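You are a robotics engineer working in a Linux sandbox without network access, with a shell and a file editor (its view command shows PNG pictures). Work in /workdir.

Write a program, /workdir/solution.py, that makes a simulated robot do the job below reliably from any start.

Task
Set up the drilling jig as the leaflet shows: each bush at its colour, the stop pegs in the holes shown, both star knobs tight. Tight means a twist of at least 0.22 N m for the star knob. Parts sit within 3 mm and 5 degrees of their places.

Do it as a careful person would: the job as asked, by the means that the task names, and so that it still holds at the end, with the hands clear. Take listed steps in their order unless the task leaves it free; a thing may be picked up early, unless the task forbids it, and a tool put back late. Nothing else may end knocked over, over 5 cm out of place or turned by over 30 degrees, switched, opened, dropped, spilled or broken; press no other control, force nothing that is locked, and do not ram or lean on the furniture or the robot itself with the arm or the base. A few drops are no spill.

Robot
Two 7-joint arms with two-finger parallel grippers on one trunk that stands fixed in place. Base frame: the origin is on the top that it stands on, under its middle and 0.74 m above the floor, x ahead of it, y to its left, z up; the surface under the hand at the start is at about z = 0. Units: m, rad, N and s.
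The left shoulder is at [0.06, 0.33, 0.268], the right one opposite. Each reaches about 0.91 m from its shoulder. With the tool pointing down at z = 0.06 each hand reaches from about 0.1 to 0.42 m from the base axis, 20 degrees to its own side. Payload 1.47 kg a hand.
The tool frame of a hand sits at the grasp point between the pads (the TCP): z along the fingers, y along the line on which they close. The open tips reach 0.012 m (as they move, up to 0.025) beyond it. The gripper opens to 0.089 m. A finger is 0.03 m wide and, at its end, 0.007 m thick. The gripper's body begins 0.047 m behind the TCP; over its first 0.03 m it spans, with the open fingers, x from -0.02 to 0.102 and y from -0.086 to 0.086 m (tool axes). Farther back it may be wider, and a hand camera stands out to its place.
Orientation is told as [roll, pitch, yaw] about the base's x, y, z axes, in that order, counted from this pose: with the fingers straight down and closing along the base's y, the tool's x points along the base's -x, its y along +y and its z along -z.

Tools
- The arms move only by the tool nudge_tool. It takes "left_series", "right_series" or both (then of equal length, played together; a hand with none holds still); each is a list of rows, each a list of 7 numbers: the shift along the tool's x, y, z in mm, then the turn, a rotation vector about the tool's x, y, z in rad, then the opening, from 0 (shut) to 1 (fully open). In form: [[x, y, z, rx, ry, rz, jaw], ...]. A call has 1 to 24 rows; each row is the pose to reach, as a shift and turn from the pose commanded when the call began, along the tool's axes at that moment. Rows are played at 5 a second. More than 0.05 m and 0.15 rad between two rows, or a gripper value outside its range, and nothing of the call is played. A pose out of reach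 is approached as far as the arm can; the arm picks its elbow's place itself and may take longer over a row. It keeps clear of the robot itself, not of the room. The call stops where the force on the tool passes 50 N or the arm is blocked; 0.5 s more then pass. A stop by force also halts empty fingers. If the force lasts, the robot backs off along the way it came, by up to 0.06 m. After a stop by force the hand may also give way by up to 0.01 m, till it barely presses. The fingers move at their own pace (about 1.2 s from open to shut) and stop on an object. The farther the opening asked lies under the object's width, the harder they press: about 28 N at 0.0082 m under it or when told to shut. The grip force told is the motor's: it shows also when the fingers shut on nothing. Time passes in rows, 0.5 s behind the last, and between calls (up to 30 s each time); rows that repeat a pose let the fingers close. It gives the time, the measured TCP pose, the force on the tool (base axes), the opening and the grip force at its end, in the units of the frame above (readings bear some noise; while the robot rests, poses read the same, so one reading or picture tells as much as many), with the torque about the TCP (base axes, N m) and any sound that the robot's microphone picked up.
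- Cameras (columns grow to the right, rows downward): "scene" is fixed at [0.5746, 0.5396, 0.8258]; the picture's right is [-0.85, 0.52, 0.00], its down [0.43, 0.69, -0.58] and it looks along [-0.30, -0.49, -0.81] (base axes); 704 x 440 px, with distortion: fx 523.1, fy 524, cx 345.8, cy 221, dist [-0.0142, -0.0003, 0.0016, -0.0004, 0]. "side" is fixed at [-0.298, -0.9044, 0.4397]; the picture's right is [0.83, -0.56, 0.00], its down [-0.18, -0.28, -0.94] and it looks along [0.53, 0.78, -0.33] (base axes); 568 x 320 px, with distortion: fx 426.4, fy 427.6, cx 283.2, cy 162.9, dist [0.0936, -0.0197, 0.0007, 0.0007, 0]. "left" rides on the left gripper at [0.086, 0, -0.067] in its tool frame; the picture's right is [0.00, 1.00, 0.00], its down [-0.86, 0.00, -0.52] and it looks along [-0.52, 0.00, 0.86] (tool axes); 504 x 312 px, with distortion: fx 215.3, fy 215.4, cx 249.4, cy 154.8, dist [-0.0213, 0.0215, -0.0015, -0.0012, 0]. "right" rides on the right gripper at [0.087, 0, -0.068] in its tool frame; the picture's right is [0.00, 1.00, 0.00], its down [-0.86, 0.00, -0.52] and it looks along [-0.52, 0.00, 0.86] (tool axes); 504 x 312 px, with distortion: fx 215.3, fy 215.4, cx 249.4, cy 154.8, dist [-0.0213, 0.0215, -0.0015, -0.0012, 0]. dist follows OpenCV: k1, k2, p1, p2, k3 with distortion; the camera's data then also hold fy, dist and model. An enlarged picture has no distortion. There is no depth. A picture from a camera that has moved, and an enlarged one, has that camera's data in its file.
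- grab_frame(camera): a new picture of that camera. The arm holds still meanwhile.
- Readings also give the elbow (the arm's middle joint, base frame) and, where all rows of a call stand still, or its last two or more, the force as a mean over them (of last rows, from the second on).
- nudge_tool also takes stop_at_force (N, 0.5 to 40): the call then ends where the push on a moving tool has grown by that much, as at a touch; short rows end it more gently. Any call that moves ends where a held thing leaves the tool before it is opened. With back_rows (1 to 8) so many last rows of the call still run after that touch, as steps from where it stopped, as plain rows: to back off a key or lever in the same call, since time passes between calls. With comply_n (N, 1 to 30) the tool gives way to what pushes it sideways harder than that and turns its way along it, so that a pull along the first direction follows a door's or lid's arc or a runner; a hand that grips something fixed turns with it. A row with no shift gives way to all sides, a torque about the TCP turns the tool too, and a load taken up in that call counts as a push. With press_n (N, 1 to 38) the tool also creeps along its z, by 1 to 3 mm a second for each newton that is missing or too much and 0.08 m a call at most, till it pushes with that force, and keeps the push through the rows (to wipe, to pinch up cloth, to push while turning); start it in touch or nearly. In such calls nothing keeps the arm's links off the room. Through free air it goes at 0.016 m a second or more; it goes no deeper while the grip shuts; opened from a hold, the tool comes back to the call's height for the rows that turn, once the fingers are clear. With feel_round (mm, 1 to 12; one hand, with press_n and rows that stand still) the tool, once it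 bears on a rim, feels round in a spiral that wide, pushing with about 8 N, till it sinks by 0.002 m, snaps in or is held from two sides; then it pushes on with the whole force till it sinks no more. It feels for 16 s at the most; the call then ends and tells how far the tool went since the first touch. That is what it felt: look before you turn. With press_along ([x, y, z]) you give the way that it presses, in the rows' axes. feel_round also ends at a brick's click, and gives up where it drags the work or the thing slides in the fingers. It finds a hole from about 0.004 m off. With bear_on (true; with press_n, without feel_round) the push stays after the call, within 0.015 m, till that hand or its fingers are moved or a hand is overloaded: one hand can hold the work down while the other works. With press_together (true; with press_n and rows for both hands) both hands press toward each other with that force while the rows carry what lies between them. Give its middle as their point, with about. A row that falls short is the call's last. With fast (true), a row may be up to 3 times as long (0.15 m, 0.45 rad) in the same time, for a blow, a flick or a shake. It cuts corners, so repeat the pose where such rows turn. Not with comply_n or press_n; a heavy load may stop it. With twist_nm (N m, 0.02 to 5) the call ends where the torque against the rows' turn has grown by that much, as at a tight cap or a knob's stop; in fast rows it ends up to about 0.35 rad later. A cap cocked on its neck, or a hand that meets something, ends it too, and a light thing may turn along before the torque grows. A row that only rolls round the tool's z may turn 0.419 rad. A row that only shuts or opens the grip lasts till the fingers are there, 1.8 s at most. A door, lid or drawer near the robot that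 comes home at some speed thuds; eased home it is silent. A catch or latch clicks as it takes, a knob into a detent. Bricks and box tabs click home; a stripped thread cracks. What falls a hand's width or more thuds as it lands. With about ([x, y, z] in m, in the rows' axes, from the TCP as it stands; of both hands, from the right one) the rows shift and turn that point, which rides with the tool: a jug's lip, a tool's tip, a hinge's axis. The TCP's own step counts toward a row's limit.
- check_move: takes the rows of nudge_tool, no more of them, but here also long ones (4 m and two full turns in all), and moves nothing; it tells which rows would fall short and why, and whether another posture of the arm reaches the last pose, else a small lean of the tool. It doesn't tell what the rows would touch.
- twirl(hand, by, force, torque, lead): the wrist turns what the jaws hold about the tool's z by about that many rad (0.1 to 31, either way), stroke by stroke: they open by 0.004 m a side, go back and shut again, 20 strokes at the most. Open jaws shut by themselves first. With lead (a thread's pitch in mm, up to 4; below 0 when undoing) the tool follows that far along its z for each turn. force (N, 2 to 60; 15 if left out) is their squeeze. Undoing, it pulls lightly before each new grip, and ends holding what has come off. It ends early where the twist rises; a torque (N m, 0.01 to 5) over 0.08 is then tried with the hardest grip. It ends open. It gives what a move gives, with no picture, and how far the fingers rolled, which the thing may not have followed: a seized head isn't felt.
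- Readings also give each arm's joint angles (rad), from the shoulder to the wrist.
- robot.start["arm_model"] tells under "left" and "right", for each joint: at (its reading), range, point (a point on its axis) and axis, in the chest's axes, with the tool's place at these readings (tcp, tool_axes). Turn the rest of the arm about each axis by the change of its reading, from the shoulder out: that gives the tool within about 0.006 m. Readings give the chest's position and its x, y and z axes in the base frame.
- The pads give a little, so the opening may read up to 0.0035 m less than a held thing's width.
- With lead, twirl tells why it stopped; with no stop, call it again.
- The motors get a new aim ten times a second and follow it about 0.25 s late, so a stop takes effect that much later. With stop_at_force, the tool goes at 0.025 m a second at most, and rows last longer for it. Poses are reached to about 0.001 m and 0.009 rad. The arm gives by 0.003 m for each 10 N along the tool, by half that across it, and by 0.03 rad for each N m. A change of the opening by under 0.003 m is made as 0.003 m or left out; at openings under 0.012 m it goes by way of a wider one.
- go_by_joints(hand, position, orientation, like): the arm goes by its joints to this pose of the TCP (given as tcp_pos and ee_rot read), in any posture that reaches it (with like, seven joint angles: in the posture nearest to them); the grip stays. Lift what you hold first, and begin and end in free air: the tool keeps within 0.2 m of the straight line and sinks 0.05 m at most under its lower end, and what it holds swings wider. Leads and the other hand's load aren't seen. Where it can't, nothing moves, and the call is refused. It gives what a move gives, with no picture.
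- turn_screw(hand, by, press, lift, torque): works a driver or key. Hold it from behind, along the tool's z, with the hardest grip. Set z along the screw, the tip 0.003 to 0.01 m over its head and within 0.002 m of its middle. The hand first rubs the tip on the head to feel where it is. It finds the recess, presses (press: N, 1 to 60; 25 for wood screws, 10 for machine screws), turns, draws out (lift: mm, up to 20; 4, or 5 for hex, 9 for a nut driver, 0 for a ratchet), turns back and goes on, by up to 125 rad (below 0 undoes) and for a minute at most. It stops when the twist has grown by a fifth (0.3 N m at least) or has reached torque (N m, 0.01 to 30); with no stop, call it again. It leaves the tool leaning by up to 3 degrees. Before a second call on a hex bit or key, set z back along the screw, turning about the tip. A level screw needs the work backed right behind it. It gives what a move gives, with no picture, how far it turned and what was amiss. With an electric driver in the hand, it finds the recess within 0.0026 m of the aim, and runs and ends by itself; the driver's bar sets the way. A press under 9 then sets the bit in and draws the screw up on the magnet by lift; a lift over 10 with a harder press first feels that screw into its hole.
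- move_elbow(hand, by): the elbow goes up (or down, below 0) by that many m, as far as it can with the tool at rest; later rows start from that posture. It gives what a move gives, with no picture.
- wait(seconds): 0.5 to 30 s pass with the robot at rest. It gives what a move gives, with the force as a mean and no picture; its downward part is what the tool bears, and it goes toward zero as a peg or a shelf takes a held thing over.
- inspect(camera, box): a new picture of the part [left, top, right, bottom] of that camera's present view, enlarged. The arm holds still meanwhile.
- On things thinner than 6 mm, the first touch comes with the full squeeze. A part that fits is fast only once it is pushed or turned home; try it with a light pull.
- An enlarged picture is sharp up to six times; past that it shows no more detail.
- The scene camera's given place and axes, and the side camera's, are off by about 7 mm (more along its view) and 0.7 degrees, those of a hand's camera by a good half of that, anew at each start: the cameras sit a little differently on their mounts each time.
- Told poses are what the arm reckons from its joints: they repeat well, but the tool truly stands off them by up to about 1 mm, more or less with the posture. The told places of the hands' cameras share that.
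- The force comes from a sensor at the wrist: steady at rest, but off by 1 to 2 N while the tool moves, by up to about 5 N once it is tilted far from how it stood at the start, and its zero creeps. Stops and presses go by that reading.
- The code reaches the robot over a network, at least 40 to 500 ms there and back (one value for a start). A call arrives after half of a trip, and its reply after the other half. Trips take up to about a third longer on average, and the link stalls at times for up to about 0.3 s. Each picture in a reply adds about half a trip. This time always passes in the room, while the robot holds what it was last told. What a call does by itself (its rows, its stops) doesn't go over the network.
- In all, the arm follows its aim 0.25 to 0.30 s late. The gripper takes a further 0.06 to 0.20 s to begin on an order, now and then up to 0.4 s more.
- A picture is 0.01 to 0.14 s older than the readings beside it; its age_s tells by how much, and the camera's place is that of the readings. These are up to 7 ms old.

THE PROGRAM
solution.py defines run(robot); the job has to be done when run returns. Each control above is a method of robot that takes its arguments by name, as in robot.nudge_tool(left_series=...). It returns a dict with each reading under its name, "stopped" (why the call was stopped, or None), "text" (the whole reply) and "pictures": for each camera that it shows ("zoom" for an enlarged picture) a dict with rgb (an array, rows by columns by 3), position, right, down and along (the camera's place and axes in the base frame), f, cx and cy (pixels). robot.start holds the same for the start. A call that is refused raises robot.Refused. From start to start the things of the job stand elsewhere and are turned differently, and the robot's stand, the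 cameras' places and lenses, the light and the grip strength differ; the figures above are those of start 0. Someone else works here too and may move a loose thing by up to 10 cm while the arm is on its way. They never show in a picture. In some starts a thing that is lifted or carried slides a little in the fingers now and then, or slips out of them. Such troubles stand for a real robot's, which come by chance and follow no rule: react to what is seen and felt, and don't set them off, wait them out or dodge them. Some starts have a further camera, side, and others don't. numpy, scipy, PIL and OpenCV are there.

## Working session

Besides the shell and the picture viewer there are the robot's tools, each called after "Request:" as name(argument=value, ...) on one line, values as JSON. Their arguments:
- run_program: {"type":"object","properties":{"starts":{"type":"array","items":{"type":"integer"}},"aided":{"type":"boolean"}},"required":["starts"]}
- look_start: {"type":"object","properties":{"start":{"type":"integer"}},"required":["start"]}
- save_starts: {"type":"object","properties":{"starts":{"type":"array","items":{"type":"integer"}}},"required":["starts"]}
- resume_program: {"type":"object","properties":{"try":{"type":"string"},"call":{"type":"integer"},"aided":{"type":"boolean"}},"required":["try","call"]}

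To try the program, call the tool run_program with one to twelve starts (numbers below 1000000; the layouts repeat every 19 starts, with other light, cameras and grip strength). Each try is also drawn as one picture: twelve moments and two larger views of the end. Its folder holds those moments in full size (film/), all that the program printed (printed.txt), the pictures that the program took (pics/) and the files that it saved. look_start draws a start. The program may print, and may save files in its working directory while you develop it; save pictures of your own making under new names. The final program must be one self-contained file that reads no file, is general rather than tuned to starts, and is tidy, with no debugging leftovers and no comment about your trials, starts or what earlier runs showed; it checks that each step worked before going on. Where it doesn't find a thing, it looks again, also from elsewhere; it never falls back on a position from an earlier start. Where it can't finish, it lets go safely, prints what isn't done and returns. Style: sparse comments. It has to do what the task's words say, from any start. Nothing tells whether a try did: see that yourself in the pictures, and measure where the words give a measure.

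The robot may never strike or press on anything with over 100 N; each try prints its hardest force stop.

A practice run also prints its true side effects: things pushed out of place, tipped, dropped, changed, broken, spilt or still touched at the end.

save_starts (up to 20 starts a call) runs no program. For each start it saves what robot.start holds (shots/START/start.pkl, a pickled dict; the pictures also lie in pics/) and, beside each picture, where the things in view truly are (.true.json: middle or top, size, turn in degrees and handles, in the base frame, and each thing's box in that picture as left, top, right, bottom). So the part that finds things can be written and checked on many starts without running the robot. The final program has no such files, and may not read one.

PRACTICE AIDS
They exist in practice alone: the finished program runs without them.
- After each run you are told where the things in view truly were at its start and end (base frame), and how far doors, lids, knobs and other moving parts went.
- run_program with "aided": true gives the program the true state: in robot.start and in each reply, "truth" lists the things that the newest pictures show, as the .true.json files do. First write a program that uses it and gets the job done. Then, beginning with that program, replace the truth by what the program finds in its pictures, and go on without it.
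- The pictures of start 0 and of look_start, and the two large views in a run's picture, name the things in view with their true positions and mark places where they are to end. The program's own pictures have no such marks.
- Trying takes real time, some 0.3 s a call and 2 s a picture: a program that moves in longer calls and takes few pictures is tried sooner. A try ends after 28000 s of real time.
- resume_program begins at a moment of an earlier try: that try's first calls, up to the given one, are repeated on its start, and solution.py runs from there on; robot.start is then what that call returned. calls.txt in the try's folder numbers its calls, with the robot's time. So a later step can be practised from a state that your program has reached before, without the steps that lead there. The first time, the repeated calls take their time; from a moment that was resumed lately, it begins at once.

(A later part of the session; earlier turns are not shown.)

```bash
cd /workdir && cat src/30_fit.py src/32_find.py
```

```text
# ---------------------------------------------------------------- fitting shapes to edges

def sample(image, pixels):
    p = np.asarray(pixels, np.float32)
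    flat = p.reshape(-1, 2)
    pad = -len(flat) % 1024 + 1024
    grid = np.vstack([flat, np.zeros((pad, 2), np.float32)]).reshape(-1, 1024, 2)
    out = cv2.remap(image, grid, None, cv2.INTER_LINEAR, borderMode=cv2.BORDER_REPLICATE)
    return out.reshape(-1, *image.shape[2:])[:len(flat)].reshape(p.shape[:-1] + image.shape[2:])


def smooth_of(view):
    if not hasattr(view, 'smooth'):
        view.smooth = cv2.GaussianBlur(view.rgb.astype(np.float32), (0, 0), 0.8)
    return view.smooth


def visible_edges(view, shape, T, screens=()):
    """Points in the part's frame, their pixels, the normals (toward a polygon's inside) and the dark sides."""
    eye = view.T[:3, 3]
    rows = shape.seen_from(apply(inv(T), eye))
    points = apply(T, rows[:, :3])
    pixels = view.project(points)
    keep = view.inside(pixels, 3) & ((points - eye) @ view.T[:3, 2] > 0.02)
    for s in (*screens, *view.screens):
        keep &= ~s.hides(eye, points, 0.6 * MM)
    tangent = unit(view.project(points + rows[:, 3:6] @ T[:3, :3].T * 1e-4) - pixels)
    normal = np.column_stack([tangent[:, 1], -tangent[:, 0]])
    return rows[keep, :3], pixels[keep], normal[keep], rows[keep, 6]


def edge_profiles(view, pixels, normal, dark, reach):
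    """Edge strength along each normal, at half-pixel offsets."""
    offsets = np.arange(-int(2 * reach) - 1, int(2 * reach) + 2) * 0.5
    line = pixels[:, None] + np.r_[offsets[0] - 1, offsets[0] - 0.5, offsets, offsets[-1] + 0.5,
                                   offsets[-1] + 1][:, None] * normal[:, None]
    side = np.column_stack([-normal[:, 1], normal[:, 0]])[:, None]
    colour = sum(sample(smooth_of(view), line + k * side) for k in (-1.2, 0, 1.2)) / 3
    step = colour[:, 4:] - colour[:, :-4]
    strength = np.linalg.norm(step, axis=-1) / np.sqrt(colour.mean(-1).mean(-1, keepdims=True) + 20)
    strength[step.sum(-1) * dark[:, None] > 0] *= 0.2
    return offsets, strength


def match_edges(view, pixels, normal, dark, reach):
    """Offset of the best edge along each normal, and a weight for it."""
    offsets, s = edge_profiles(view, pixels, normal, dark, reach)
    peaks = (s[:, 1:-1] >= s[:, :-2]) & (s[:, 1:-1] > s[:, 2:])
    merit = np.sqrt(s[:, 1:-1]) * peaks * np.exp(-0.7 * (offsets[1:-1] / reach) ** 2)
    i, n = merit.argmax(1) + 1, np.arange(len(s))
    a, b, c = s[n, i - 1], s[n, i], s[n, i + 1]
    offset = offsets[i] + 0.5 * np.clip(0.5 * (a - c) / np.minimum(a - 2 * b + c, -1e-6), -1, 1)
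    return offset, np.clip((b - 0.35) / 1.0, 0, 1) * (merit.max(1) > 0)


def moved_by(T, d, about=np.zeros(3)):
    R = turn(d[3:]) @ T[:3, :3]
    return pose(apply(T, about) + d[:3] - R @ about, R)


def scale_at(view, point):
    """Pixels per metre."""
    return view.f[0] / max((point - view.T[:3, 3]) @ view.T[:3, 2], 0.03)


def fit(views, shape, T, slack, reach, screens=(), axes=np.eye(3)):
    """Refines a pose. slack: its prior spread in mm and degrees along the given axes; reach: search width in m.

    Returns the pose and the share of the visible edges that were found where it puts them."""
    slack = np.array(slack, float) * ([MM] * 3 + [np.pi / 180] * 3)
    basis = np.kron(np.eye(2), axes)[:, slack > 0] * slack[slack > 0]
    x = np.zeros(basis.shape[1])
    for shrink in (1, 0.7, 0.45, 0.25, 0.12, 0, 0):
        found = []
        for view in views:
            now = moved_by(T, basis @ x, shape.middle)
            points, pixels, normal, dark = visible_edges(view, shape, now, screens)
            if len(points):
                width = np.clip(reach * shrink * scale_at(view, now[:3, 3]), 2.0, 60)
                offset, weight = match_edges(view, pixels, normal, dark, width)
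                found.append((view, points, pixels + offset[:, None] * normal, normal, weight, np.full(len(points), width)))
        if not found:
            return T, 0.0
        weight, width = (np.concatenate([f[k] for f in found]) for k in (4, 5))

        def misses(x):
            now = moved_by(T, basis @ x, shape.middle)
            return np.concatenate([((v.project(apply(now, p)) - u) * n).sum(1) for v, p, u, n, _, _ in found])

        r = misses(x)
        J = np.column_stack([(misses(x + e * 1e-3) - r) / 1e-3 for e in np.eye(len(x))])
        step = np.zeros(len(x))
        for soft in (0.6, 0.4, 0.3, 0.25, 0.25):
            w = weight / (1 + ((r + J @ step) / (soft * width)) ** 2) ** 2 / (0.4 * width + 0.7) ** 2
            step = -np.linalg.solve(J.T @ (J * w[:, None]) + np.eye(len(x)), J.T @ (w * r) + x)
        x = x + step
    hits = weight * np.exp(-0.5 * ((r + J @ step) / 1.0) ** 2)
    return moved_by(T, basis @ x, shape.middle), float(hits.sum() / max(len(hits), 20))
# ---------------------------------------------------------------- finding shapes by paint and edges

# Relative to the bench top: log(R/G), log(B/G), the darkest and the brightest log level; then spread and most glare.
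PAINTS = {'bench': (0, 0, -1.5, 0.2, 0.035, 0.2), 'beech': (0.01, -0.14, 0.2, 0.9, 0.04, 0.35),
          'pine': (-0.09, -0.11, 0.25, 1.0, 0.04, 0.3), 'birch': (-0.12, 0.06, 0.35, 1.2, 0.035, 0.5),
          'grey': (-0.25, 0.19, -0.4, 1.4, 0.06, 0), 'black': (-0.24, 0.19, -1.4, 0.25, 0.075, 0),
          'brass': (0.08, -0.8, -1.2, 1.0, 0.14, 0.45), 'yellow': (-0.07, -0.75, -0.4, 1.1, 0.08, 0.55),
          'red': (0.55, 0.06, -0.8, 0.8, 0.08, 0.55), 'green': (-0.62, -0.17, -0.8, 0.8, 0.08, 0.55),
          'blue': (-0.6, 0.52, -0.8, 0.8, 0.07, 0.45)}
GLARE = np.array([-0.26, 0.21])
LOOK_ALIKE = [('pine', 'birch'), ('brass', 'yellow'), ('grey', 'black')]


def tones_of(view):
    logs = np.log(smooth_of(view) + 8)
    return np.dstack([logs[..., 0] - logs[..., 1], logs[..., 2] - logs[..., 1], logs.mean(-1)])


def bench_hue(view):
    """The bench's hue in this camera, from a picture that shows much of it."""
    pixels = np.stack(np.meshgrid(np.arange(2, view.width, 4), np.arange(2, view.height, 4)), -1).reshape(-1, 2)
    x, y, _ = view.on_level(pixels, 0).T
    tones = tones_of(view)[pixels[:, 1], pixels[:, 0]][(x > 0) & (x < 0.62) & (np.abs(y) < 0.55)]
    mode = np.array([0.28, -0.22, 4.45])
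    for width in (2, 1.5, 1, 1, 0.7, 0.7):
        weights = np.exp(-0.5 * (((tones - mode) / (width * np.array([0.06, 0.06, 0.25]))) ** 2).sum(1)) + 1e-12
        mode = weights @ tones / weights.sum()
    return mode[:2]


def paint_map(view, paint):
    """How likely each pixel is to show this paint."""
    def likeness(name):
        *hue, low, high, spread, glare = PAINTS[name]
        off, way, level = tones[..., :2] - np.float32(hue), np.float32(GLARE - hue), tones[..., 2]
        off -= np.clip(off @ way / (way @ way + 1e-6), -0.5 * glare, glare)[..., None] * way
        return np.exp(-0.5 * (((off / spread) ** 2).sum(-1) + ((level - np.clip(level, low, high)) / 0.15) ** 2))

    if paint not in view.maps:
        tones = tones_of(view) - np.r_[view.hue, 0].astype(np.float32)
        levels = tones[..., 2][np.linalg.norm(tones[..., :2], axis=-1) < 0.035]
        tones[..., 2] -= np.median(levels) if len(levels) > 4000 else 4.3
        like = {name: likeness(name) for name in PAINTS}
        for name in PAINTS:
            kin = next((group for group in LOOK_ALIKE if name in group), (name,))
            others = np.max([like[other] for other in PAINTS if other not in kin], axis=0)
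            view.maps[name] = (like[name] / (like[name] + others + 0.04)).astype(np.float16)
    return view.maps[paint]


def edge_map(view, blur):
    """The colour gradient's tensor (xx, xy, yy) at a blur in pixels."""
    blur = round(max(blur, 0.9), 1)
    if blur not in view.maps:
        image = cv2.GaussianBlur(view.rgb.astype(np.float32), (0, 0), blur)
        gx, gy = (cv2.Sobel(image, -1, *d) * blur / 8 / np.sqrt(image.mean(-1, keepdims=True) + 20) for d in ((1, 0), (0, 1)))
        view.maps[blur] = np.dstack([(gx * gx).sum(-1), (gx * gy).sum(-1), (gy * gy).sum(-1)]).astype(np.float32)
    return view.maps[blur]


def uncovered(view, solids):
    """A mask of the pixels that show none of these solids."""
    mask = np.zeros((view.height, view.width), np.uint8)
    mask[2:-2, 2:-2] = 1
    for s in solids:
        corners = s.surface(0.02)
        corners = corners[(corners - view.T[:3, 3]) @ view.T[:3, 2] > 0.01]
        if len(corners):
            cv2.fillConvexPoly(mask, cv2.convexHull(np.clip(view.project(corners), -9000, 9000).astype(np.int32)), 0)
    return mask


def look_up(view, image, points):
    """An image's values at these points, and whether they are in the picture and not behind a finger."""
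    if not hasattr(view, 'free'):
        view.free = uncovered(view, view.screens)
    pixels = np.clip(view.project(points) + 0.5, 0, [view.width - 1, view.height - 1]).astype(int)
    return image[pixels[..., 1], pixels[..., 0]], view.free[pixels[..., 1], pixels[..., 0]]


def painted(view, shape, T, shifts=np.zeros((1, 3))):
    """The share of a shape's faces that show its paint, for each shift of its pose."""
    points, weights = shape.faces_seen(T, view.T[:3, 3])
    values, seen = look_up(view, paint_map(view, shape.paint), points + shifts[:, None])
    return (values * seen) @ weights / np.maximum(seen @ weights, 0.7 * weights.sum() + 1e-9)


def outlined(view, shape, T, shifts, step):
    """How well a shape's edges lie on the picture's, to within a step, for each shift of its pose."""
    rows = shape.seen_from(apply(inv(T), view.T[:3, 3]))
    rows = rows[::len(rows) // 90 + 1]
    points = apply(T, rows[:, :3])
    tx, ty = unit(view.project(points + rows[:, 3:6] @ T[:3, :3].T * 1e-4) - view.project(points)).T
    tensor, seen = look_up(view, edge_map(view, 0.55 * step * scale_at(view, apply(T, shape.middle))), points + shifts[:, None])
    xx, xy, yy = np.moveaxis(tensor, -1, 0)
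    along = np.maximum(xx * tx * tx + 2 * xy * tx * ty + yy * ty * ty, 0)
    across = np.maximum(np.sqrt(np.maximum(xx + yy - along, 0)) - np.sqrt(along), 0)
    return (across / (across + 0.5) * seen).sum(1) / np.maximum(seen.sum(1), 0.7 * len(rows))


def guesses(view, kind, spots, step):
    """(merit, pose, stance) of the best places for a part among the spots under its middle, best first."""
    shape, centre, found = SHAPES[kind], spots.mean(0), []
    for stance, rests in enumerate(RESTS[kind]):
        own = []
        for rest in rests:
            T = shifted(rest, centre)
            paint = painted(view, shape, T, spots - centre)
            keep = np.argsort(-paint)[:60 if shape.radius < 0.05 else 1500]
            keep = keep[paint[keep] > max(0.15, 0.6 * paint.max())]
            if len(keep):
                merit = outlined(view, shape, T, spots[keep] - centre, step) * np.sqrt(paint[keep])
                own.append((merit.max(), shifted(rest, spots[keep[merit.argmax()]]), stance))
        found += sorted(own, key=lambda g: -g[0])[:2]
    return sorted(found, key=lambda g: -g[0])


def grid(centre, half_x, half_y, step):
    x, y = np.meshgrid(np.arange(-half_x, half_x + 1e-9, step), np.arange(-half_y, half_y + 1e-9, step), indexing='ij')
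    return np.stack([centre[0] + x, centre[1] + y, 0 * x], -1)


def step_for(kind):
    return float(np.clip(SHAPES[kind].radius / 14, 0.003, 0.008))


def scan(view, kind, spots, known):
    """Guesses for each patch of the part's paint in a wide picture. spots: a grid on what the part may rest on."""
    shape, step = SHAPES[kind], step_for(kind)
    tops = spots + Z * apply(RESTS[kind][0][0], shape.hull[np.abs(shape.solids[0].distance(shape.hull)) < 1e-4])[:, 2].max()
    paint, seen = look_up(view, paint_map(view, shape.paint) * cv2.erode(uncovered(view, known), None), tops)
    paint = ndimage.gaussian_filter(paint.astype(float) * seen * ((tops - view.T[:3, 3]) @ view.T[:3, 2] > 0.05), 1.3)
    likely, found = paint > 0.25, []
    while likely.any() and len(found) < 14:
        best = spots[np.unravel_index(np.argmax(paint * likely), paint.shape)]
        near = np.linalg.norm((spots - best)[..., :2], axis=-1) < 1.3 * shape.radius
        found.append(guesses(view, kind, spots[near & ndimage.binary_dilation(likely)], step)[:1])
        likely &= ~near
    return [g for one in found for g in one]


def level_axes(T):
    """Upright axes whose y lies along the part's y, or across a part that has tipped."""
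    y = unit(np.cross(Z, T[:3, 2]) if abs(T[2, 2]) < 0.9 else T[:3, 1] * [1, 1, 0])
    return np.column_stack([np.cross(y, Z), y, Z])


def judge(views, kind, T, reach, height=0.0, screens=()):
    """A resting part's fitted pose, and a score for its edges and its paint. height: how unsure that is, in mm."""
    shape, tipped = SHAPES[kind], abs(T[2, 2]) < 0.9
    slack = (reach / MM, reach / MM, height, 4 * (kind == 'fence'), 3 * (tipped and kind not in ('fence', 'riser')),
             0 if kind in ROUND and not tipped else 5)
    T, edges = fit(views, shape, T, slack, reach, screens, level_axes(T))
    return T, edges * np.sqrt(min(1.0, 1.5 * max(painted(view, shape, T)[0] for view in views)))
```

```bash
cd /workdir && cat src/40_eyes.py
```

```text
# ---------------------------------------------------------------- looking round

COUNTS = {'holder': 1, 'bar': 1, 'washer': 2, 'fence': 1, 'riser': 2, 'knob': 2, **dict.fromkeys(BORES, 1), 'peg': 2}
RIVALS = ('yellow', 'peg', 'knob', 'washer')
SEEN, SURE = 0.42, 0.66


def cube(point, half):
    return point + half * np.array(list(itertools.product((-1, 1), repeat=3)))


def calibrate(views, T):
    """The camera's error on its mount and the plate's pose, from pictures of the plate taken from all round."""
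    shape, mount = SHAPES['plate'], np.eye(4)

    def changed(x):
        return mount @ pose(x[:3] * MM, turn(x[3:6] * MM)), moved_by(T, np.r_[x[6:8], 0, 0, 0, x[8]] * MM)

    def misses(x):
        tried, plate = changed(x)
        out = [x * 0.02]
        for view, points, pixels, normal, weight in found:
            view.mount = tried
            out.append(((view.project(apply(plate, points)) - pixels) * normal).sum(1) * weight)
        return np.concatenate(out)

    for reach in (0.008, 0.003, 0.001, 0.001):
        found = []
        for view in views:
            view.mount = mount
            points, pixels, normal, dark = visible_edges(view, shape, fit([view], shape, T, (5, 5, 5, 0.3, 0.3, 1), reach)[0])
            if len(points):
                offset, weight = match_edges(view, pixels, normal, dark, 2.0)
                found.append((view, points, pixels + offset[:, None] * normal, normal, weight))
        best = least_squares(misses, np.zeros(9), loss='soft_l1', f_scale=0.5)
        mount, T = changed(best.x)
    return mount, T, np.median(np.abs(best.fun))


def marks_of(view, T):
    """The bar's pose with its colour marks toward its -x, their order from its +y, and how plainly they show."""
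    readings = []
    for way in (T, T @ flat_pose(0, 0, 0, np.pi)):
        points = apply(way, np.array([[(x, y + dy, 14) for x in (-16, -14) for dy in (-7, 0, 7)] for _, y in BUSH_HOLES]) * MM)
        shares = {c: np.prod(look_up(view, paint_map(view, c), points), axis=0).mean(1) for c in BORES}
        readings += [(np.mean([shares[c][i] for i, c in enumerate(order)]), order, way) for order in itertools.permutations(BORES)]
    best, second = sorted(readings, key=lambda r: -r[0])[:2]
    return best[2], best[1], best[0] - second[0]


class Eyes:
    """Finds the things on the bench and keeps the room's list of them."""

    def __init__(self, room):
        self.room, self.wide = room, []

    def overview(self, arm, point, distances=(0.36, 0.44, 0.3), **options):
        if not any(self.room.go_to_see(arm, point, d, **options) for d in distances):
            return None
        view = arm.look()
        if arm.hue is None:
            arm.hue = view.hue = bench_hue(view)
        return view

    def find_plate(self):
        room = self.room
        for y, arm in itertools.product((0.0, 0.15, -0.15), room.arms[::-1]):
            view = self.overview(arm, np.array([0.28, y, 0]), (0.48, 0.54))
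            found = scan(view, 'plate', grid((0.3, 0.05), 0.2, 0.4, step_for('plate')), []) if view else []
            for _, T, _ in sorted(found, key=lambda g: -g[0])[:2]:
                T, score = judge([view], 'plate', T, 0.012, 5)
                if score > 0.55:
                    room.plate = Thing('plate', flat_pose(*T[:2, 3], 0, yaw_of(T)), score)
                    room.things.append(room.plate)
                    return
        raise Trouble('the base plate was not found')

    def learn_camera(self, arm):
        room, plate, views = self.room, self.room.plate, []
        self.overview(arm, plate.middle - 0.08 * X)
        for distance in (1.0, 1.3):
            for yaw, pitch, d, y in ((0, 0.2, 0.19, 0.08), (0, 0.2, 0.19, -0.08), (1.57, 0, 0.22, 0), (1.57, 0.54, 0.34, 0),
                                     (3.14, 0.3, 0.19, 0.08), (3.14, 0.3, 0.19, -0.08), (-1.57, 0, 0.22, 0), (-1.57, 0.5, 0.3, 0)):
                if room.go_to_see(arm, apply(plate.T, [0, y, PLATE_TOP * MM]), d * distance,
                                  lambda back, R: abs(wrap(yaw_of(R) - np.pi - yaw)), pitches=(pitch,)):
                    views.append(arm.look(apply(plate.T, plate.shape.hull * 1.05)))
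            if len(views) >= 5:
                arm.mount, arm.plate, miss = calibrate(views, plate.T)
                log('calibrated', arm.side, len(views), arm.mount[:3, 3] * 1e3, np.degrees(turn_of(arm.mount[:3, :3])), arm.plate[:3, 3] * 1e3, np.degrees(yaw_of(arm.plate)), miss)
                if miss < 0.6:
                    plate.T = arm.plate
                    return
        raise Trouble(f'the {arm.side} camera could not be lined up with the plate')

    def find_leaflet(self):
        room = self.room
        for (y, x), arm in itertools.product(((0, -0.5), (0.08, -0.3), (-0.08, -0.65)), room.by_nearness(room.plate.middle)):
            view = self.overview(arm, apply(room.plate.T, [0.22, y, 0.14]), (0.4, 0.46), pitches=(0.0, -0.2),
                                 cost=lambda back, R: np.linalg.norm(back - [x, 0, 0.85]), screened=False)
            spots = grid(apply(room.plate.T, [0.23, 0, 0]), 0.1, 0.18, 0.008).reshape(-1, 3)
            for _, T, _ in guesses(view, 'leaflet', spots, 0.008) if view else []:
                T, score = judge([view], 'leaflet', T, 0.012)
                log('leaflet', apply(T, [0.0965, 0, 0]), np.degrees(yaw_of(T)) - 90, score)
                if score > 0.5:
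                    room.leaflet = T
                    return
        raise Trouble('the leaflet was not found')

    def read_leaflet(self):
        """The holes that the leaflet's view from above shows pegs in."""
        room, expected = self.room, self.room.leaflet @ PLAN
        for (x, distance), arm in itertools.product(((-0.6, 0.3), (-0.4, 0.36), (-0.75, 0.42)), room.by_nearness(expected[:3, 3])):
            if room.go_to_see(arm, expected[:3, 3], distance, lambda back, R: np.linalg.norm(back - [x, 0, 0.8]), pitches=(0.0, -0.2)):
                view = arm.look(apply(expected, SHAPES['plan'].hull * 1.4))
                T, score = fit([view], SHAPES['plan'], expected, (6, 6, 3, 1, 1, 2), 0.009, axes=expected[:3, :3])
                discs = np.array([ring(4, 0, hole, n=8)[:, :3] for hole in PEG_HOLES]) * PLAN_SCALE
                tones, seen = look_up(view, tones_of(view), apply(T, discs))
                blueness = tones[..., 1].mean(1)
                order = np.argsort(blueness)
                log('plan', score, (inv(expected) @ T)[:3, 3] * 1e3, blueness)
                if score > 0.6 and seen.all() and blueness[order[2]] - blueness[order[1]] > 0.15:
                    return [PEG_HOLES[i] for i in sorted(order[:2])]
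        raise Trouble('the leaflet could not be read')

    def slabs(self):
        return [t.solids()[0] for t in self.room.things if t.kind in ('plate', 'holder') or (t.kind == 'bar' and t.fitted)]

    def ground(self, spots):
        """The spots, raised to about where a part would rest on a slab or in its holes."""
        spots = np.array(spots)
        for slab in self.slabs():
            over = slab.distance(spots * [1, 1, 0] + Z * slab.T[2, 3]) < 0
            spots[over, 2] = np.maximum(spots[over, 2], slab.T[2, 3] + slab.half[2] - 0.007)
        return spots

    def sinking(self, kind, T):
        """How far a part lies above the surface, or the seat in a hole, that it is nearest to."""
        middle, levels = apply(T, SHAPES[kind].middle), [0.0, STAND_HEIGHTS.get(kind, 0) * MM]
        for slab in self.slabs():
            if slab.distance(np.r_[middle[:2], slab.T[2, 3]]) < 0.01:
                top = slab.T[2, 3] + slab.half[2]
                levels += [top, top - SHANKS.get(kind, 0) * MM * (T[2, 2] > 0.95)]
        return min(apply(T, SHAPES[kind].hull)[:, 2].min() - np.array(levels), key=abs)

    def refine(self, views, kind, T, reach, without=()):
        screens = self.room.low(without) + self.room.tall() + self.room.bases
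        T, score = judge(views, kind, T, reach, 8, screens)
        above, ray = self.sinking(kind, T), apply(T, SHAPES[kind].middle) - views[-1].T[:3, 3]
        if above < 4 * MM:
            rested, again = judge(views, kind, shifted(T, -ray * above / ray[2]), 1.5 * MM, 0, screens)
            if again > 0.85 * score or above < -1.5 * MM:
                return rested, again
        return T, 0.9 * score

    def is_free(self, kind, T, without=()):
        room, middle = self.room, apply(T, SHAPES[kind].middle)
        solids = room.low(without) + room.tall() + room.bases + room.fixtures() * (kind not in STAND_HEIGHTS)
        return clearance(middle[None], solids) > (-1 if kind == 'washer' else 4) * MM

    def identify(self, view, kinds, point, radius, without=()):
        """The part, of one of these kinds, that a close picture shows near the point; or None."""
        found = []
        for kind in kinds:
            step = max(step_for(kind) * 0.55, radius / 16)
            spots = self.ground(grid(point, radius, radius, step)).reshape(-1, 3)
            tried = guesses(view, kind, spots, step)
            for merit, T, _ in [g for g in tried if g[0] > 0.7 * tried[0][0]][:5]:
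                T, score = self.refine([view], kind, T, 2 * step, without)
                log('      tried', kind, round(merit, 2), round(score, 2), apply(T, SHAPES[kind].middle) * 1e3, round(np.degrees(tilt_of(T))))
                score *= 1.0 if T[2, 2] > 0.9 else 0.88
                if score > SEEN and self.is_free(kind, T, without):
                    found.append(Thing(kind, T, score))
        best = max(found, key=lambda t: t.score, default=None)
        if best and best.kind == 'bar':
            best.T, best.marks, plain = marks_of(view, best.T)
            log('marks', best.marks, plain)
            return best if plain > 0.12 else None
        return best

    def come_close(self, point, radius, aside):
        """The arm whose camera now looks at the point from near by, or None."""
        for arm, distance in itertools.product(self.room.by_nearness(point), np.array([0.19, 0.3, 0.42]) + radius):
            outward = turn(Z * aside) @ unit((point - arm.base) * [1, 1, 0])
            if self.room.go_to_see(arm, point, distance, lambda back, R: abs(back[2] - 0.9) - 0.3 * back @ outward,
                                   pitches=(-0.25, 0.0, 0.2, 0.4)):
                return arm
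        return None

    def examine(self, kind, point, aside=0.0):
        """Takes a close look at a place where a part of this kind may be."""
        radius = SHAPES[kind].radius
        arm = self.come_close(point, radius, aside)
        return arm and self.identify(arm.look(cube(point, 0.85 * radius + 0.018)), RIVALS if kind in RIVALS else (kind,),
                                     point, 0.02 + 0.1 * radius)

    def look_again(self, arm, thing):
        """Brings a part's pose up to date from where the hand hovers. Returns how far it has shifted and turned."""
        was, radius = thing.T, thing.shape.radius
        view = arm.look(cube(thing.middle, 0.85 * radius + 0.012))
        T, score = self.refine([view], thing.kind, was, 3 * MM, [thing])
        if score < min(0.85 * thing.score, SURE):
            other = self.identify(view, (thing.kind,), thing.middle, 0.025, [thing])
            if other and other.score > score + 0.05:
                T, score = other.T, other.score
        log('again', thing.kind, round(score, 2), (T - was)[:3, 3] * 1e3, round(np.degrees(between(was, T)[1]), 1))
        if score < SEEN:
            raise Trouble(f'the {thing.name} is no longer where it was')
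        thing.T = T
        return between(was, T)

    def survey(self, turn_by=0.0):
        """Wide pictures of the whole bench."""
        self.wide = []
        for arm, side in zip(self.room.arms, (1, -1)):
            for x, y in ((-0.19, 0.14), (0.1, 0.14), (0.12, 0.45), (-0.19, 0.45)):
                point = apply(self.room.plate.T, [x, side * y, 0])
                self.glance(arm, np.maximum(point, [0.15, -9, 0]), turn_by)

    def glance(self, arm, point, turn_by=0.0):
        outward = turn(Z * turn_by) @ unit((point - arm.base) * [1, 1, 0])
        view = self.overview(arm, point, cost=lambda back, R: 1 - back[2] + 0.15 * R[:, 0] @ -outward)
        self.wide += [view] * bool(view)
        return view

    def candidates(self, kind):
        room, found = self.room, []
        (near, far), (right, left) = BENCH
        spots = apply(room.plate.T, grid(((near + far) / 2, 0), (far - near) / 2, left, step_for(kind)))
        spots = self.ground(spots)
        known = room.low(room.all_of('plate') + room.all_of('holder')) + room.bases + POLE + room.card()
        known += room.fixtures() * (kind not in STAND_HEIGHTS)
        for view in self.wide:
            found += [(merit, apply(T, SHAPES[kind].middle)) for merit, T, _ in scan(view, kind, spots, known) if self.is_free(kind, T)]
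        best = []
        for merit, point in sorted(found, key=lambda f: -f[0]):
            if merit > 0.2 and all(np.linalg.norm(point - other) > 0.012 + 0.3 * SHAPES[kind].radius for _, other in best):
                best.append((merit, point))
        log('candidates', kind, [(round(m, 2), (p * 1e3).round().tolist()) for m, p in best[:5]])
        return [point for _, point in best]

    def missing(self):
        return [kind for kind, count in COUNTS.items() if len(self.room.all_of(kind)) < count]

    def note(self, thing):
        room = self.room
        room.things.append(thing)
        log('FOUND', thing.kind, round(thing.score, 2), thing.middle * 1e3, 'tilt', round(np.degrees(tilt_of(thing.T))), 'yaw', round(np.degrees(yaw_of(thing.T))))
        if thing.kind == 'bar' and abs(thing.T[2, 3] - STAND_HEIGHTS['bar'] * MM) < 0.003 and 'bar' not in room.stands:
            room.stands['bar'] = [s.moved(thing.T) for s in BAR_REST]
        pair = [t.T[:3, 3] for t in room.all_of('washer') if abs(t.T[2, 3] - 0.022) < 0.003]
        if thing.kind == 'washer' and len(pair) == 2:
            at = flat_pose(*np.mean(pair, axis=0)[:2], 0, np.arctan2(*(pair[1] - pair[0])[1::-1]))
            room.stands['washer'] = [s.moved(at) for s in WASHER_STAND]

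    def confirmed(self, thing, aside, enough):
        """A doubtful find counts once a look from another side agrees with it."""
        if thing is None or thing.score > SURE:
            return thing
        again = self.examine(thing.kind, thing.middle, aside + 1.7)
        if again is None or again.score > SURE:
            return again
        agree = again.kind == thing.kind and np.linalg.norm(again.middle - thing.middle) < 0.006
        return max(thing, again, key=lambda t: t.score) if agree and thing.score + again.score > 2 * enough else None

    def pursue(self, aside=0.0, enough=0.53):
        """Follows up the wide pictures for each kind that is short."""
        for kind in self.missing():
            for point in self.candidates(kind)[:6] if kind in self.missing() else []:
                if kind in self.missing() and clearance(point[None], self.room.low()) > -2 * MM * (kind != 'washer'):
                    thing = self.confirmed(self.examine(kind, point, aside), aside, enough)
                    if thing and thing.kind in self.missing():
                        self.note(thing)

    def take_stock(self, near=None):
        """Looks for the parts that are short, first round a place where one was lost."""
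        for turn_by in (0.0, 2.0) if near is not None else ():
            if self.missing():
                self.wide = []
                any(self.glance(arm, near * [1, 1, 0], turn_by) for arm in self.room.by_nearness(near))
                self.pursue(turn_by)
        for turn_by, enough in ((0.0, 0.53), (1.4, 0.5), (-1.4, 0.45)):
            if self.missing():
                self.survey(turn_by)
                self.pursue(turn_by, enough)
```

```bash
cd /workdir && cat src/50_grips.py src/52_hands.py
```

```text
# ---------------------------------------------------------------- grips

# Per kind, in mm: width between the pads, height of the grip on the part, its usual and its least depth from the tips.
HOLDS = {'fence': (18, 27, 9, 4), 'riser': (36, 22, 12, 5), 'bar': (38, 7, 6, 4), 'washer': (24, 1.25, 3.25, 0.3),
         'knob': (35, 18.5, 9.5, 4), 'peg': (22, 23, 6.5, 3), **dict.fromkeys(BORES, (22, 20, 4.8, 3))}
TURNS = {'fence': 2, 'bar': 1, 'riser': 4, 'knob': 6}
# In mm above its seat: where a part first meets what it goes into or onto, and where the fingers may let go of it.
ENTRIES = {'riser': STUD_TOP - PLATE_TOP, 'bar': STUD_TOP - 48, 'washer': STUD_TOP - BAR_TOP,
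           'knob': STUD_TOP - BAR_TOP - 2.5, **SHANKS}
EARLY = {'washer': 6, 'peg': 7, **dict.fromkeys(BORES, 7)}
REGRIP_COST, PASS_COST = 1.6, 3.5


class Grip:
    """A tool pose in the part's frame. The part's point centre lies deep from the tips and across from the pads' middle."""

    def __init__(self, cost, width, R, centre, deep, across=0.0):
        self.cost, self.width = cost, width * MM
        self.T = pose(np.array(centre) * MM - R @ [across * MM, 0, tip_reach(self.width) - deep * MM], R)


def lean_of(grasp):
    """The angle between the tool's axis and the part's."""
    return np.pi - tilt_of(grasp)


def variants(kind, T):
    n = TURNS.get(kind, 24)
    return [T @ flat_pose(0, 0, 0, 2 * np.pi * k / n) for k in range(n)]


def upper_grips(kind):
    """Grips that leave the part's underside free."""
    width, height, usual, least = HOLDS[kind]
    leans = [0.0] + [s * lean for lean in (0.15, 0.3, 0.45, 0.65, 0.9) for s in (-1, 1)]
    offsets = {'riser': (0, -8, 8, -15, 15), 'fence': (0,), 'bar': (0,)}.get(kind, (0, -8, 8))
    yaws = {'fence': (np.pi / 2,), 'bar': (np.pi / 2, -np.pi / 2)}.get(kind, (0.0,))
    places = (0, -25, 25, -50, 50) if kind in ('fence', 'bar') else (0,)
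    return [Grip(2 * abs(lean) + abs(across) / 35 + abs(along) / 45 + 0.4 * (deep < usual),
                 width, tool_down(yaw, lean), (0, along, height), deep, across)
            for lean, across, yaw, along, deep in itertools.product(leans, offsets, yaws, places, (usual, least))]


def lower_grips(kind):
    """Grips on a part that has tipped, which leave its top free for the other hand."""
    if kind == 'fence':
        return [Grip(0.3 * abs(lean), width, R @ turn(Z * flip) @ turn(Y * lean), (0, along, height), deep)
                for width, R, height, deep in ((24, turn(Y * np.pi / 2) @ turn(Z * np.pi / 2), 25, 5), (18, turn(Z * np.pi / 2), 17, 5))
                for flip in (0, np.pi) for along in (-25, 25) for lean in (0, -0.3, 0.3)]
    if kind in ('bar', 'washer'):
        return []
    width, height, deep = (36, 7, 8) if kind == 'riser' else (16, 5, 5)
    grips = [Grip(0.0, width, turn(Y * lean), (0, 0, height), deep) for lean in (0, -0.3, 0.3)]
    return grips + [Grip(abs(lean - 1.45), width, tool_down(0, s * lean), (0, 0, height), deep, s * across)
                    for s in (-1, 1) for lean, across in ((1.34, 10), (1.57, 10), (1.9, 10), (2.2, 10))]


GRIPS = {kind: sorted(upper_grips(kind), key=lambda grip: grip.cost) for kind in HOLDS}
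PASSES = {kind: lower_grips(kind) for kind in HOLDS}


def hand_room(T, gap, solids):
    """Free space round the hand at a pose and on its way there; the body counts as needing 5 mm more."""
    fingers, least = finger_points(round(gap / MM)), 0.012
    for at in (T, backed(T, 0.02), backed(T, 0.05), shifted(T, Z * 0.02)):
        least = min(clearance(apply(at, fingers), solids, least), clearance(apply(at, HAND_POINTS), solids, least + 0.005) - 0.005)
        if least < 0:
            break
    return least


class Planner:
    """Chooses the arm, the grip and the places for a part."""

    def __init__(self, room):
        self.room, self.chance = room, np.random.default_rng(0)

    def stands(self, arm, poses, tool, gaps, without):
        """(cost, part's pose, opening) for those of the part's poses at which the arm can hold it so, best first."""
        room, likely, sure = self.room, [], []
        for T in poses:
            at = T @ tool
            _, radius, _, lean_x, lean_y, twist = arm.polar(at)
            lean = np.hypot(lean_x, lean_y)
            if abs(twist) < 2.7 and lean < 1.15 and radius < 0.76 and room.keeps_off_bases(arm, at) \
                    and min(apply(at, finger_points(round(gaps[0] / MM)))[:, 2].min() + 4.3 * MM, apply(at, HAND_POINTS)[:, 2].min()) > 5 * MM:
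                likely.append((0.5 * lean + 0.1 * (twist / 2) ** 4 + 2 * max(0.0, radius - 0.45), T))
        solids = [s for s in room.solids([without])[1:] if s.distance(poses[0][:3, 3]) < 0.3] if likely else []
        for least, T in sorted(likely, key=lambda option: option[0]) + [(np.inf, None)]:
            sure.sort(key=lambda option: option[0])
            while sure and sure[0][0] < least + 0.05:
                option = sure.pop(0)
                if all(room.posture(arm, backed(option[1] @ tool, by)) is not None for by in (0.0, 0.05)):
                    yield option
            if T is not None:
                free = [(hand_room(T @ tool, gap, solids), gap) for gap in gaps]
                sure += sorted((least + 1.2 * np.exp(-f / 0.002) + 30 * (max(gaps) - gap), T, gap) for f, gap in free if f > 0.7 * MM)[:1]

    def picks(self, arm, thing, grip, T=None):
        return self.stands(arm, variants(thing.kind, thing.T if T is None else T), grip.T,
                           (grip.width + 0.008, grip.width + 0.014), thing)

    def places(self, arm, thing, tool, width, T):
        return self.stands(arm, variants(thing.kind, T), tool, (width + 0.006,), thing)

    def seats(self, arm, thing, tool, width, goal):
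        """Ways to put the part in its seat with this grasp. A knob has to be held squarely, to be turned."""
        off_axis = np.hypot(*inv(tool)[:2, 3]) > 2.5 * MM and thing.kind == 'knob'
        if off_axis or lean_of(tool) > (0.05 if thing.kind == 'knob' else 0.52):
            return iter(())
        return self.places(arm, thing, tool, width, shifted(goal, Z * EARLY.get(thing.kind, 0) * MM))

    def plans(self, thing, goal, whim):
        """(arm, grip, part's pose, opening) to take a part by, best first; whim is how far chance may change their order."""
        found = []
        for grip in GRIPS[thing.kind]:
            if sum(plan[0] < grip.cost + 0.1 - whim for plan in found) >= 5:
                break
            for arm in self.room.arms:
                picks = list(itertools.islice(self.picks(arm, thing, grip), 2))
                if picks:
                    then = next(self.seats(arm, thing, grip.T, grip.width, goal), (REGRIP_COST,))[0]
                    found += [(grip.cost + cost + then, arm, grip, T, gap) for cost, T, gap in picks]
        for grip, arm in itertools.product(PASSES[thing.kind] * bool(tilt_of(thing.T) > 0.6), self.room.arms):
            for cost, T, gap in itertools.islice(self.picks(arm, thing, grip), 2):
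                found.append((PASS_COST + grip.cost + cost, arm, grip, T, gap))
        found.sort(key=lambda plan: plan[0] + whim * self.chance.random())
        log('plans', thing.kind, len(found), ' | '.join(f'{c:.2f} {a.side[0]} g{g.cost:.2f} lean{lean_of(g.T):.2f} gap{gap * 1e3:.0f} r{a.polar(T @ g.T)[1]:.3f} tw{a.polar(T @ g.T)[5]:.1f}' for c, a, g, T, gap in found[:3]))
        return [plan[1:] for plan in found]

    def resting_places(self, arm, goal):
        """Free places on the bench for the held part; with a goal, such as it can go straight there from."""
        thing, room = arm.held, self.room
        solids = room.solids()[1:]
        spots = grid((0.3, 0), 0.16, 0.52, 0.02).reshape(-1, 3)
        spots = spots[np.abs(spots[:, 1] - room.plate.T[1, 3]) < 0.53]
        free = np.min([s.distance(spots + Z * 0.005) for s in solids], axis=0) - min(thing.shape.radius, 0.03)
        cost = 30 * np.maximum(0.06 - free, 0) + np.linalg.norm(spots - arm.T[:3, 3], axis=1)
        for spot in spots[np.argsort(cost)[:360:3]]:
            for yaw in (0, 0.8, 1.6, 2.4) if thing.kind in ('fence', 'bar', 'riser') else (0,):
                T = flat_pose(*spot, yaw)
                if clearance(np.vstack([s.surface(0.01) for s in thing.solids(T)]), solids) < 0.02:
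                    continue
                place = next(self.places(arm, thing, inv(arm.grasp), arm.gap, T), None)
                if place and (goal is None or any(next(self.picks(other, thing, grip, place[1]), None)
                                                  and next(self.seats(other, thing, grip.T, grip.width, goal), None)
                                                  for grip in GRIPS[thing.kind][:8] for other in room.arms)):
                    yield place[1]

    def meetings(self, giver, taker):
        """(part's pose in the air, taker's tool in the part's frame, its width) for a hand-over."""
        thing, room, give = giver.held, self.room, inv(giver.grasp)
        hand = [s.moved(give) for s in HAND_BODY + finger_solids(giver.gap) + finger_solids(giver.gap + 0.012)]
        options = []
        for grip in GRIPS[thing.kind]:
            for T in variants(thing.kind, np.eye(4))[::3 if thing.kind in ROUND else 1] if lean_of(grip.T) < 0.01 else ():
                free = hand_room(T @ grip.T, grip.width + 0.012, hand)
                if free > 1.5 * MM:
                    options.append((0.5 * grip.cost + 2 * np.exp(-free / 0.005), T @ grip.T, grip.width))
        solids, across = room.solids(), unit(taker.base - giver.base)
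        for _, take, width in sorted(options, key=lambda option: option[0])[:8]:
            apart = unit(give[:3, 2] - take[:3, 2])
            down = unit(np.cross(apart, np.cross(give[:3, 2] + take[:3, 2] + 0.05 * give[:3, 0], apart)))
            for roll, point in itertools.product((0, -0.5, 0.5, 1.57, -1.57, 3.14), ((0.3, 0, 0.3), (0.36, 0, 0.38))):
                R = np.column_stack([across, -Z, np.cross(across, -Z)]) @ np.array([apart, down, np.cross(apart, down)])
                T = pose(point, turn(Y * roll) @ R)
                if all(clearance(apply(at, HAND_POINTS), solids) > 0.04 and room.posture(arm, at) is not None
                       for arm, tool in ((giver, give), (taker, take)) for at in (T @ tool, backed(T @ tool, 0.08))):
                    yield T, take, width
                    break
# ---------------------------------------------------------------- taking and carrying

IN_HAND = np.array([3, 0.7, 3, 1, 5, 1])


def corners_of(thing, T=None, grow=1.25):
    points = apply(thing.T if T is None else T, thing.shape.hull)
    middle = (points.min(0) + points.max(0)) / 2
    return middle + (points - middle) * grow


def hover_for(thing):
    return 0.12 if thing.shape.radius > 0.05 else 0.07


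class Hands:
    """Takes parts, passes them from hand to hand and sets them down."""

    def __init__(self, room, eyes):
        self.room, self.eyes, self.planner = room, eyes, Planner(room)

    def pick(self, thing, goal, whim):
        """The arm that now holds the part; None if the part has shifted, so that the grip has to be chosen anew."""
        room = self.room
        for arm, grip, T, gap in self.planner.plans(thing, goal, whim)[:10]:
            if room.travel(arm, backed(T @ grip.T, hover_for(thing))) and arm.reaches([T @ grip.T]):
                break
        else:
            raise Trouble(f'no grip on the {thing.name} can be reached')
        arm.set_gap(gap + 0.02)
        tool = inv(thing.T) @ T @ grip.T
        distance, angle = self.eyes.look_again(arm, thing)
        if distance > 2.5 * MM or angle > 0.07:
            return None
        at = thing.T @ tool
        flat = thing.kind == 'washer' and thing.T[2, 3] < at[2, 3] - tip_reach(grip.width)
        self.close_on(arm, thing, at, grip.width, gap, 2 * MM * flat)
        self.note_hold(arm)
        on_jig = room.plate.solids()[0].distance(thing.middle * [1, 1, 0]) < 1e-6
        up = shifted(arm.aim, Z * (0.022 + ENTRIES[thing.kind] * MM * on_jig))
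        if arm.follow([up], step=0.01, stop_at_force=35) or arm.follow([backed(arm.aim, 0.04)], step=0.02):
            raise Trouble(f'the {thing.name} could not be lifted')
        return arm

    def close_on(self, arm, thing, at, width, gap, beyond=0.0):
        """beyond: how far the fingertips feel on for the surface under a thin part."""
        arm.opening = gap
        arm.follow([at], step=0.01, stop_at_force=5)
        if between(arm.T, at)[0] > 3 * MM:
            raise Trouble(f'the fingers met something on their way to the {thing.name}')
        if beyond:
            arm.follow([shifted(at, -Z * 2 * beyond)], step=0.5 * MM, stop_at_force=2)
        arm.set_gap(0.0)
        if abs(arm.gap - width) > 4 * MM:
            arm.set_gap(gap)
            raise Trouble(f'the fingers missed the {thing.name}')
        arm.held, arm.width, arm.grasp, arm.bias = thing, width, inv(arm.T) @ thing.T, np.zeros(3)

    def note_hold(self, arm):
        """Sees how the closing fingers have centred and turned the part, and notes how it looks there."""
        thing = arm.held
        view = arm.look(corners_of(thing))
        axes, back = view.tool[:3, :3], inv(view.tool)
        T, score = fit([view], thing.shape, thing.T, (2, 3, 0.1, 1.5, 1.5, 4), 3 * MM, axes=axes)
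        if score > 0.3:
            free = back @ fit([view], thing.shape, T, IN_HAND, 2 * MM, axes=axes)[0]
            moved = apply(back @ T, thing.shape.middle) - apply(arm.grasp, thing.shape.middle)
            log('hold', thing.kind, round(score, 2), moved * 1e3, np.degrees(turn_of((back @ T)[:3, :3] @ arm.grasp[:3, :3].T)))
            arm.grasp = shifted(free, apply(arm.grasp, thing.shape.middle) + moved * Y - apply(free, thing.shape.middle))
            arm.bias = (free - arm.grasp)[:3, 3]

    def has_slid(self, arm):
        """Measures the part in the fingers anew."""
        thing, was = arm.held, arm.grasp
        if arm.is_empty:
            raise Trouble(f'the {thing.name} has left the fingers')
        view = arm.look(corners_of(thing, arm.T @ was, 1.25 + 0.01 / thing.shape.radius))
        tries = [(0, 0, 0, 1)] + [(x, z, angle, 1.5) for x, z, angle in itertools.product((-6, 0, 6), (0, 6), (-0.25, 0, 0.25))]
        best, most = None, 0.0
        for x, z, angle, wide in tries:
            start = shifted(moved_by(was, np.r_[x * MM, 0, z * MM, 0, angle, 0], apply(inv(was), Z * 0.018)), arm.bias)
            T, score = fit([view], thing.shape, view.tool @ start, wide * IN_HAND, wide * 3 * MM, axes=view.tool[:3, :3])
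            if score > most + 0.03:
                best, most = T, score
            if most > 0.55:
                break
        if most < 0.3:
            raise Trouble(f'the {thing.name} is not to be seen in the fingers')
        now = shifted(inv(view.tool) @ best, -arm.bias)
        distance, angle = between(was, now)
        log('held', thing.kind, round(most, 2), (now - was)[:3, 3] * 1e3, np.degrees(turn_of(now[:3, :3] @ was[:3, :3].T)))
        slid = distance > 1.8 * MM or angle > 0.035
        if slid:
            arm.grasp = now
        return slid

    def let_go(self, arm, T):
        thing = arm.held
        arm.set_gap(arm.width + 0.007)
        arm.held, thing.T = None, T
        top = backed(arm.aim, 0.03)
        if arm.follow([top], step=0.01, stop_at_force=6):
            arm.set_gap(arm.width + 0.014)
            if arm.follow([top], step=0.01, stop_at_force=6):
                raise Trouble(f'the fingers caught on something beside the {thing.name}')
        arm.follow([backed(arm.aim, hover_for(thing) - 0.03)])
        arm.set_gap(arm.width + 0.03)

    def set_down(self, arm, goal=None):
        """Stands the held part on a free place on the bench."""
        thing, room = arm.held, self.room
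        for T in itertools.islice(self.planner.resting_places(arm, goal), 6):
            if room.travel(arm, shifted(T @ inv(arm.grasp), Z * 0.06)) and arm.reaches([T @ inv(arm.grasp)]):
                self.has_slid(arm)
                at = T @ inv(arm.grasp)
                arm.follow([shifted(at, Z * 0.004)], step=0.01, stop_at_force=4) \
                    or arm.follow([shifted(at, -Z * 0.004)], step=0.001, stop_at_force=2.5)
                log('>> set down', (arm.T - at)[:3, 3] * 1e3)
                if arm.T[2, 3] < at[2, 3] + 0.003:
                    return self.let_go(arm, T)
                arm.follow([shifted(arm.aim, Z * 0.06)])
        raise Trouble(f'there is no place to set the {thing.name} down')

    def hand_over(self, giver):
        """Passes the held part to the other hand, which takes it from its top."""
        room, thing, taker = self.room, giver.held, self.room.other(giver)
        for T, take, width in itertools.islice(self.planner.meetings(giver, taker), 6):
            if (room.travel(giver, T @ inv(giver.grasp)) and room.travel(taker, backed(T @ take, 0.08), alone=False)
                    and taker.reaches([T @ take])):
                break
        else:
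            raise Trouble(f'the hands find no way to pass the {thing.name}')
        taker.set_gap(width + 0.03)
        self.has_slid(giver)
        thing.T = giver.T @ giver.grasp
        views = [arm.look(corners_of(thing, grow=1.5)) for arm in (giver, taker)]
        views[1].screens += [s.moved(giver.T) for s in finger_solids(giver.gap)]
        thing.T, score = fit(views, thing.shape, thing.T, (2, 2, 2, 2, 2, 2), 3 * MM)
        log('meeting', round(score, 2), (thing.T - giver.T @ giver.grasp)[:3, 3] * 1e3, np.degrees(turn_of(thing.T[:3, :3] @ (giver.T @ giver.grasp)[:3, :3].T)))
        if score < 0.3:
            raise Trouble(f'the {thing.name} is not to be seen between the hands')
        self.close_on(taker, thing, thing.T @ take, width, width + 0.012)
        giver.set_gap(giver.width + 0.012)
        giver.held = None
        giver.follow([backed(giver.aim, 0.08)], step=0.01, stop_at_force=8)
        self.note_hold(taker)
        return taker
```

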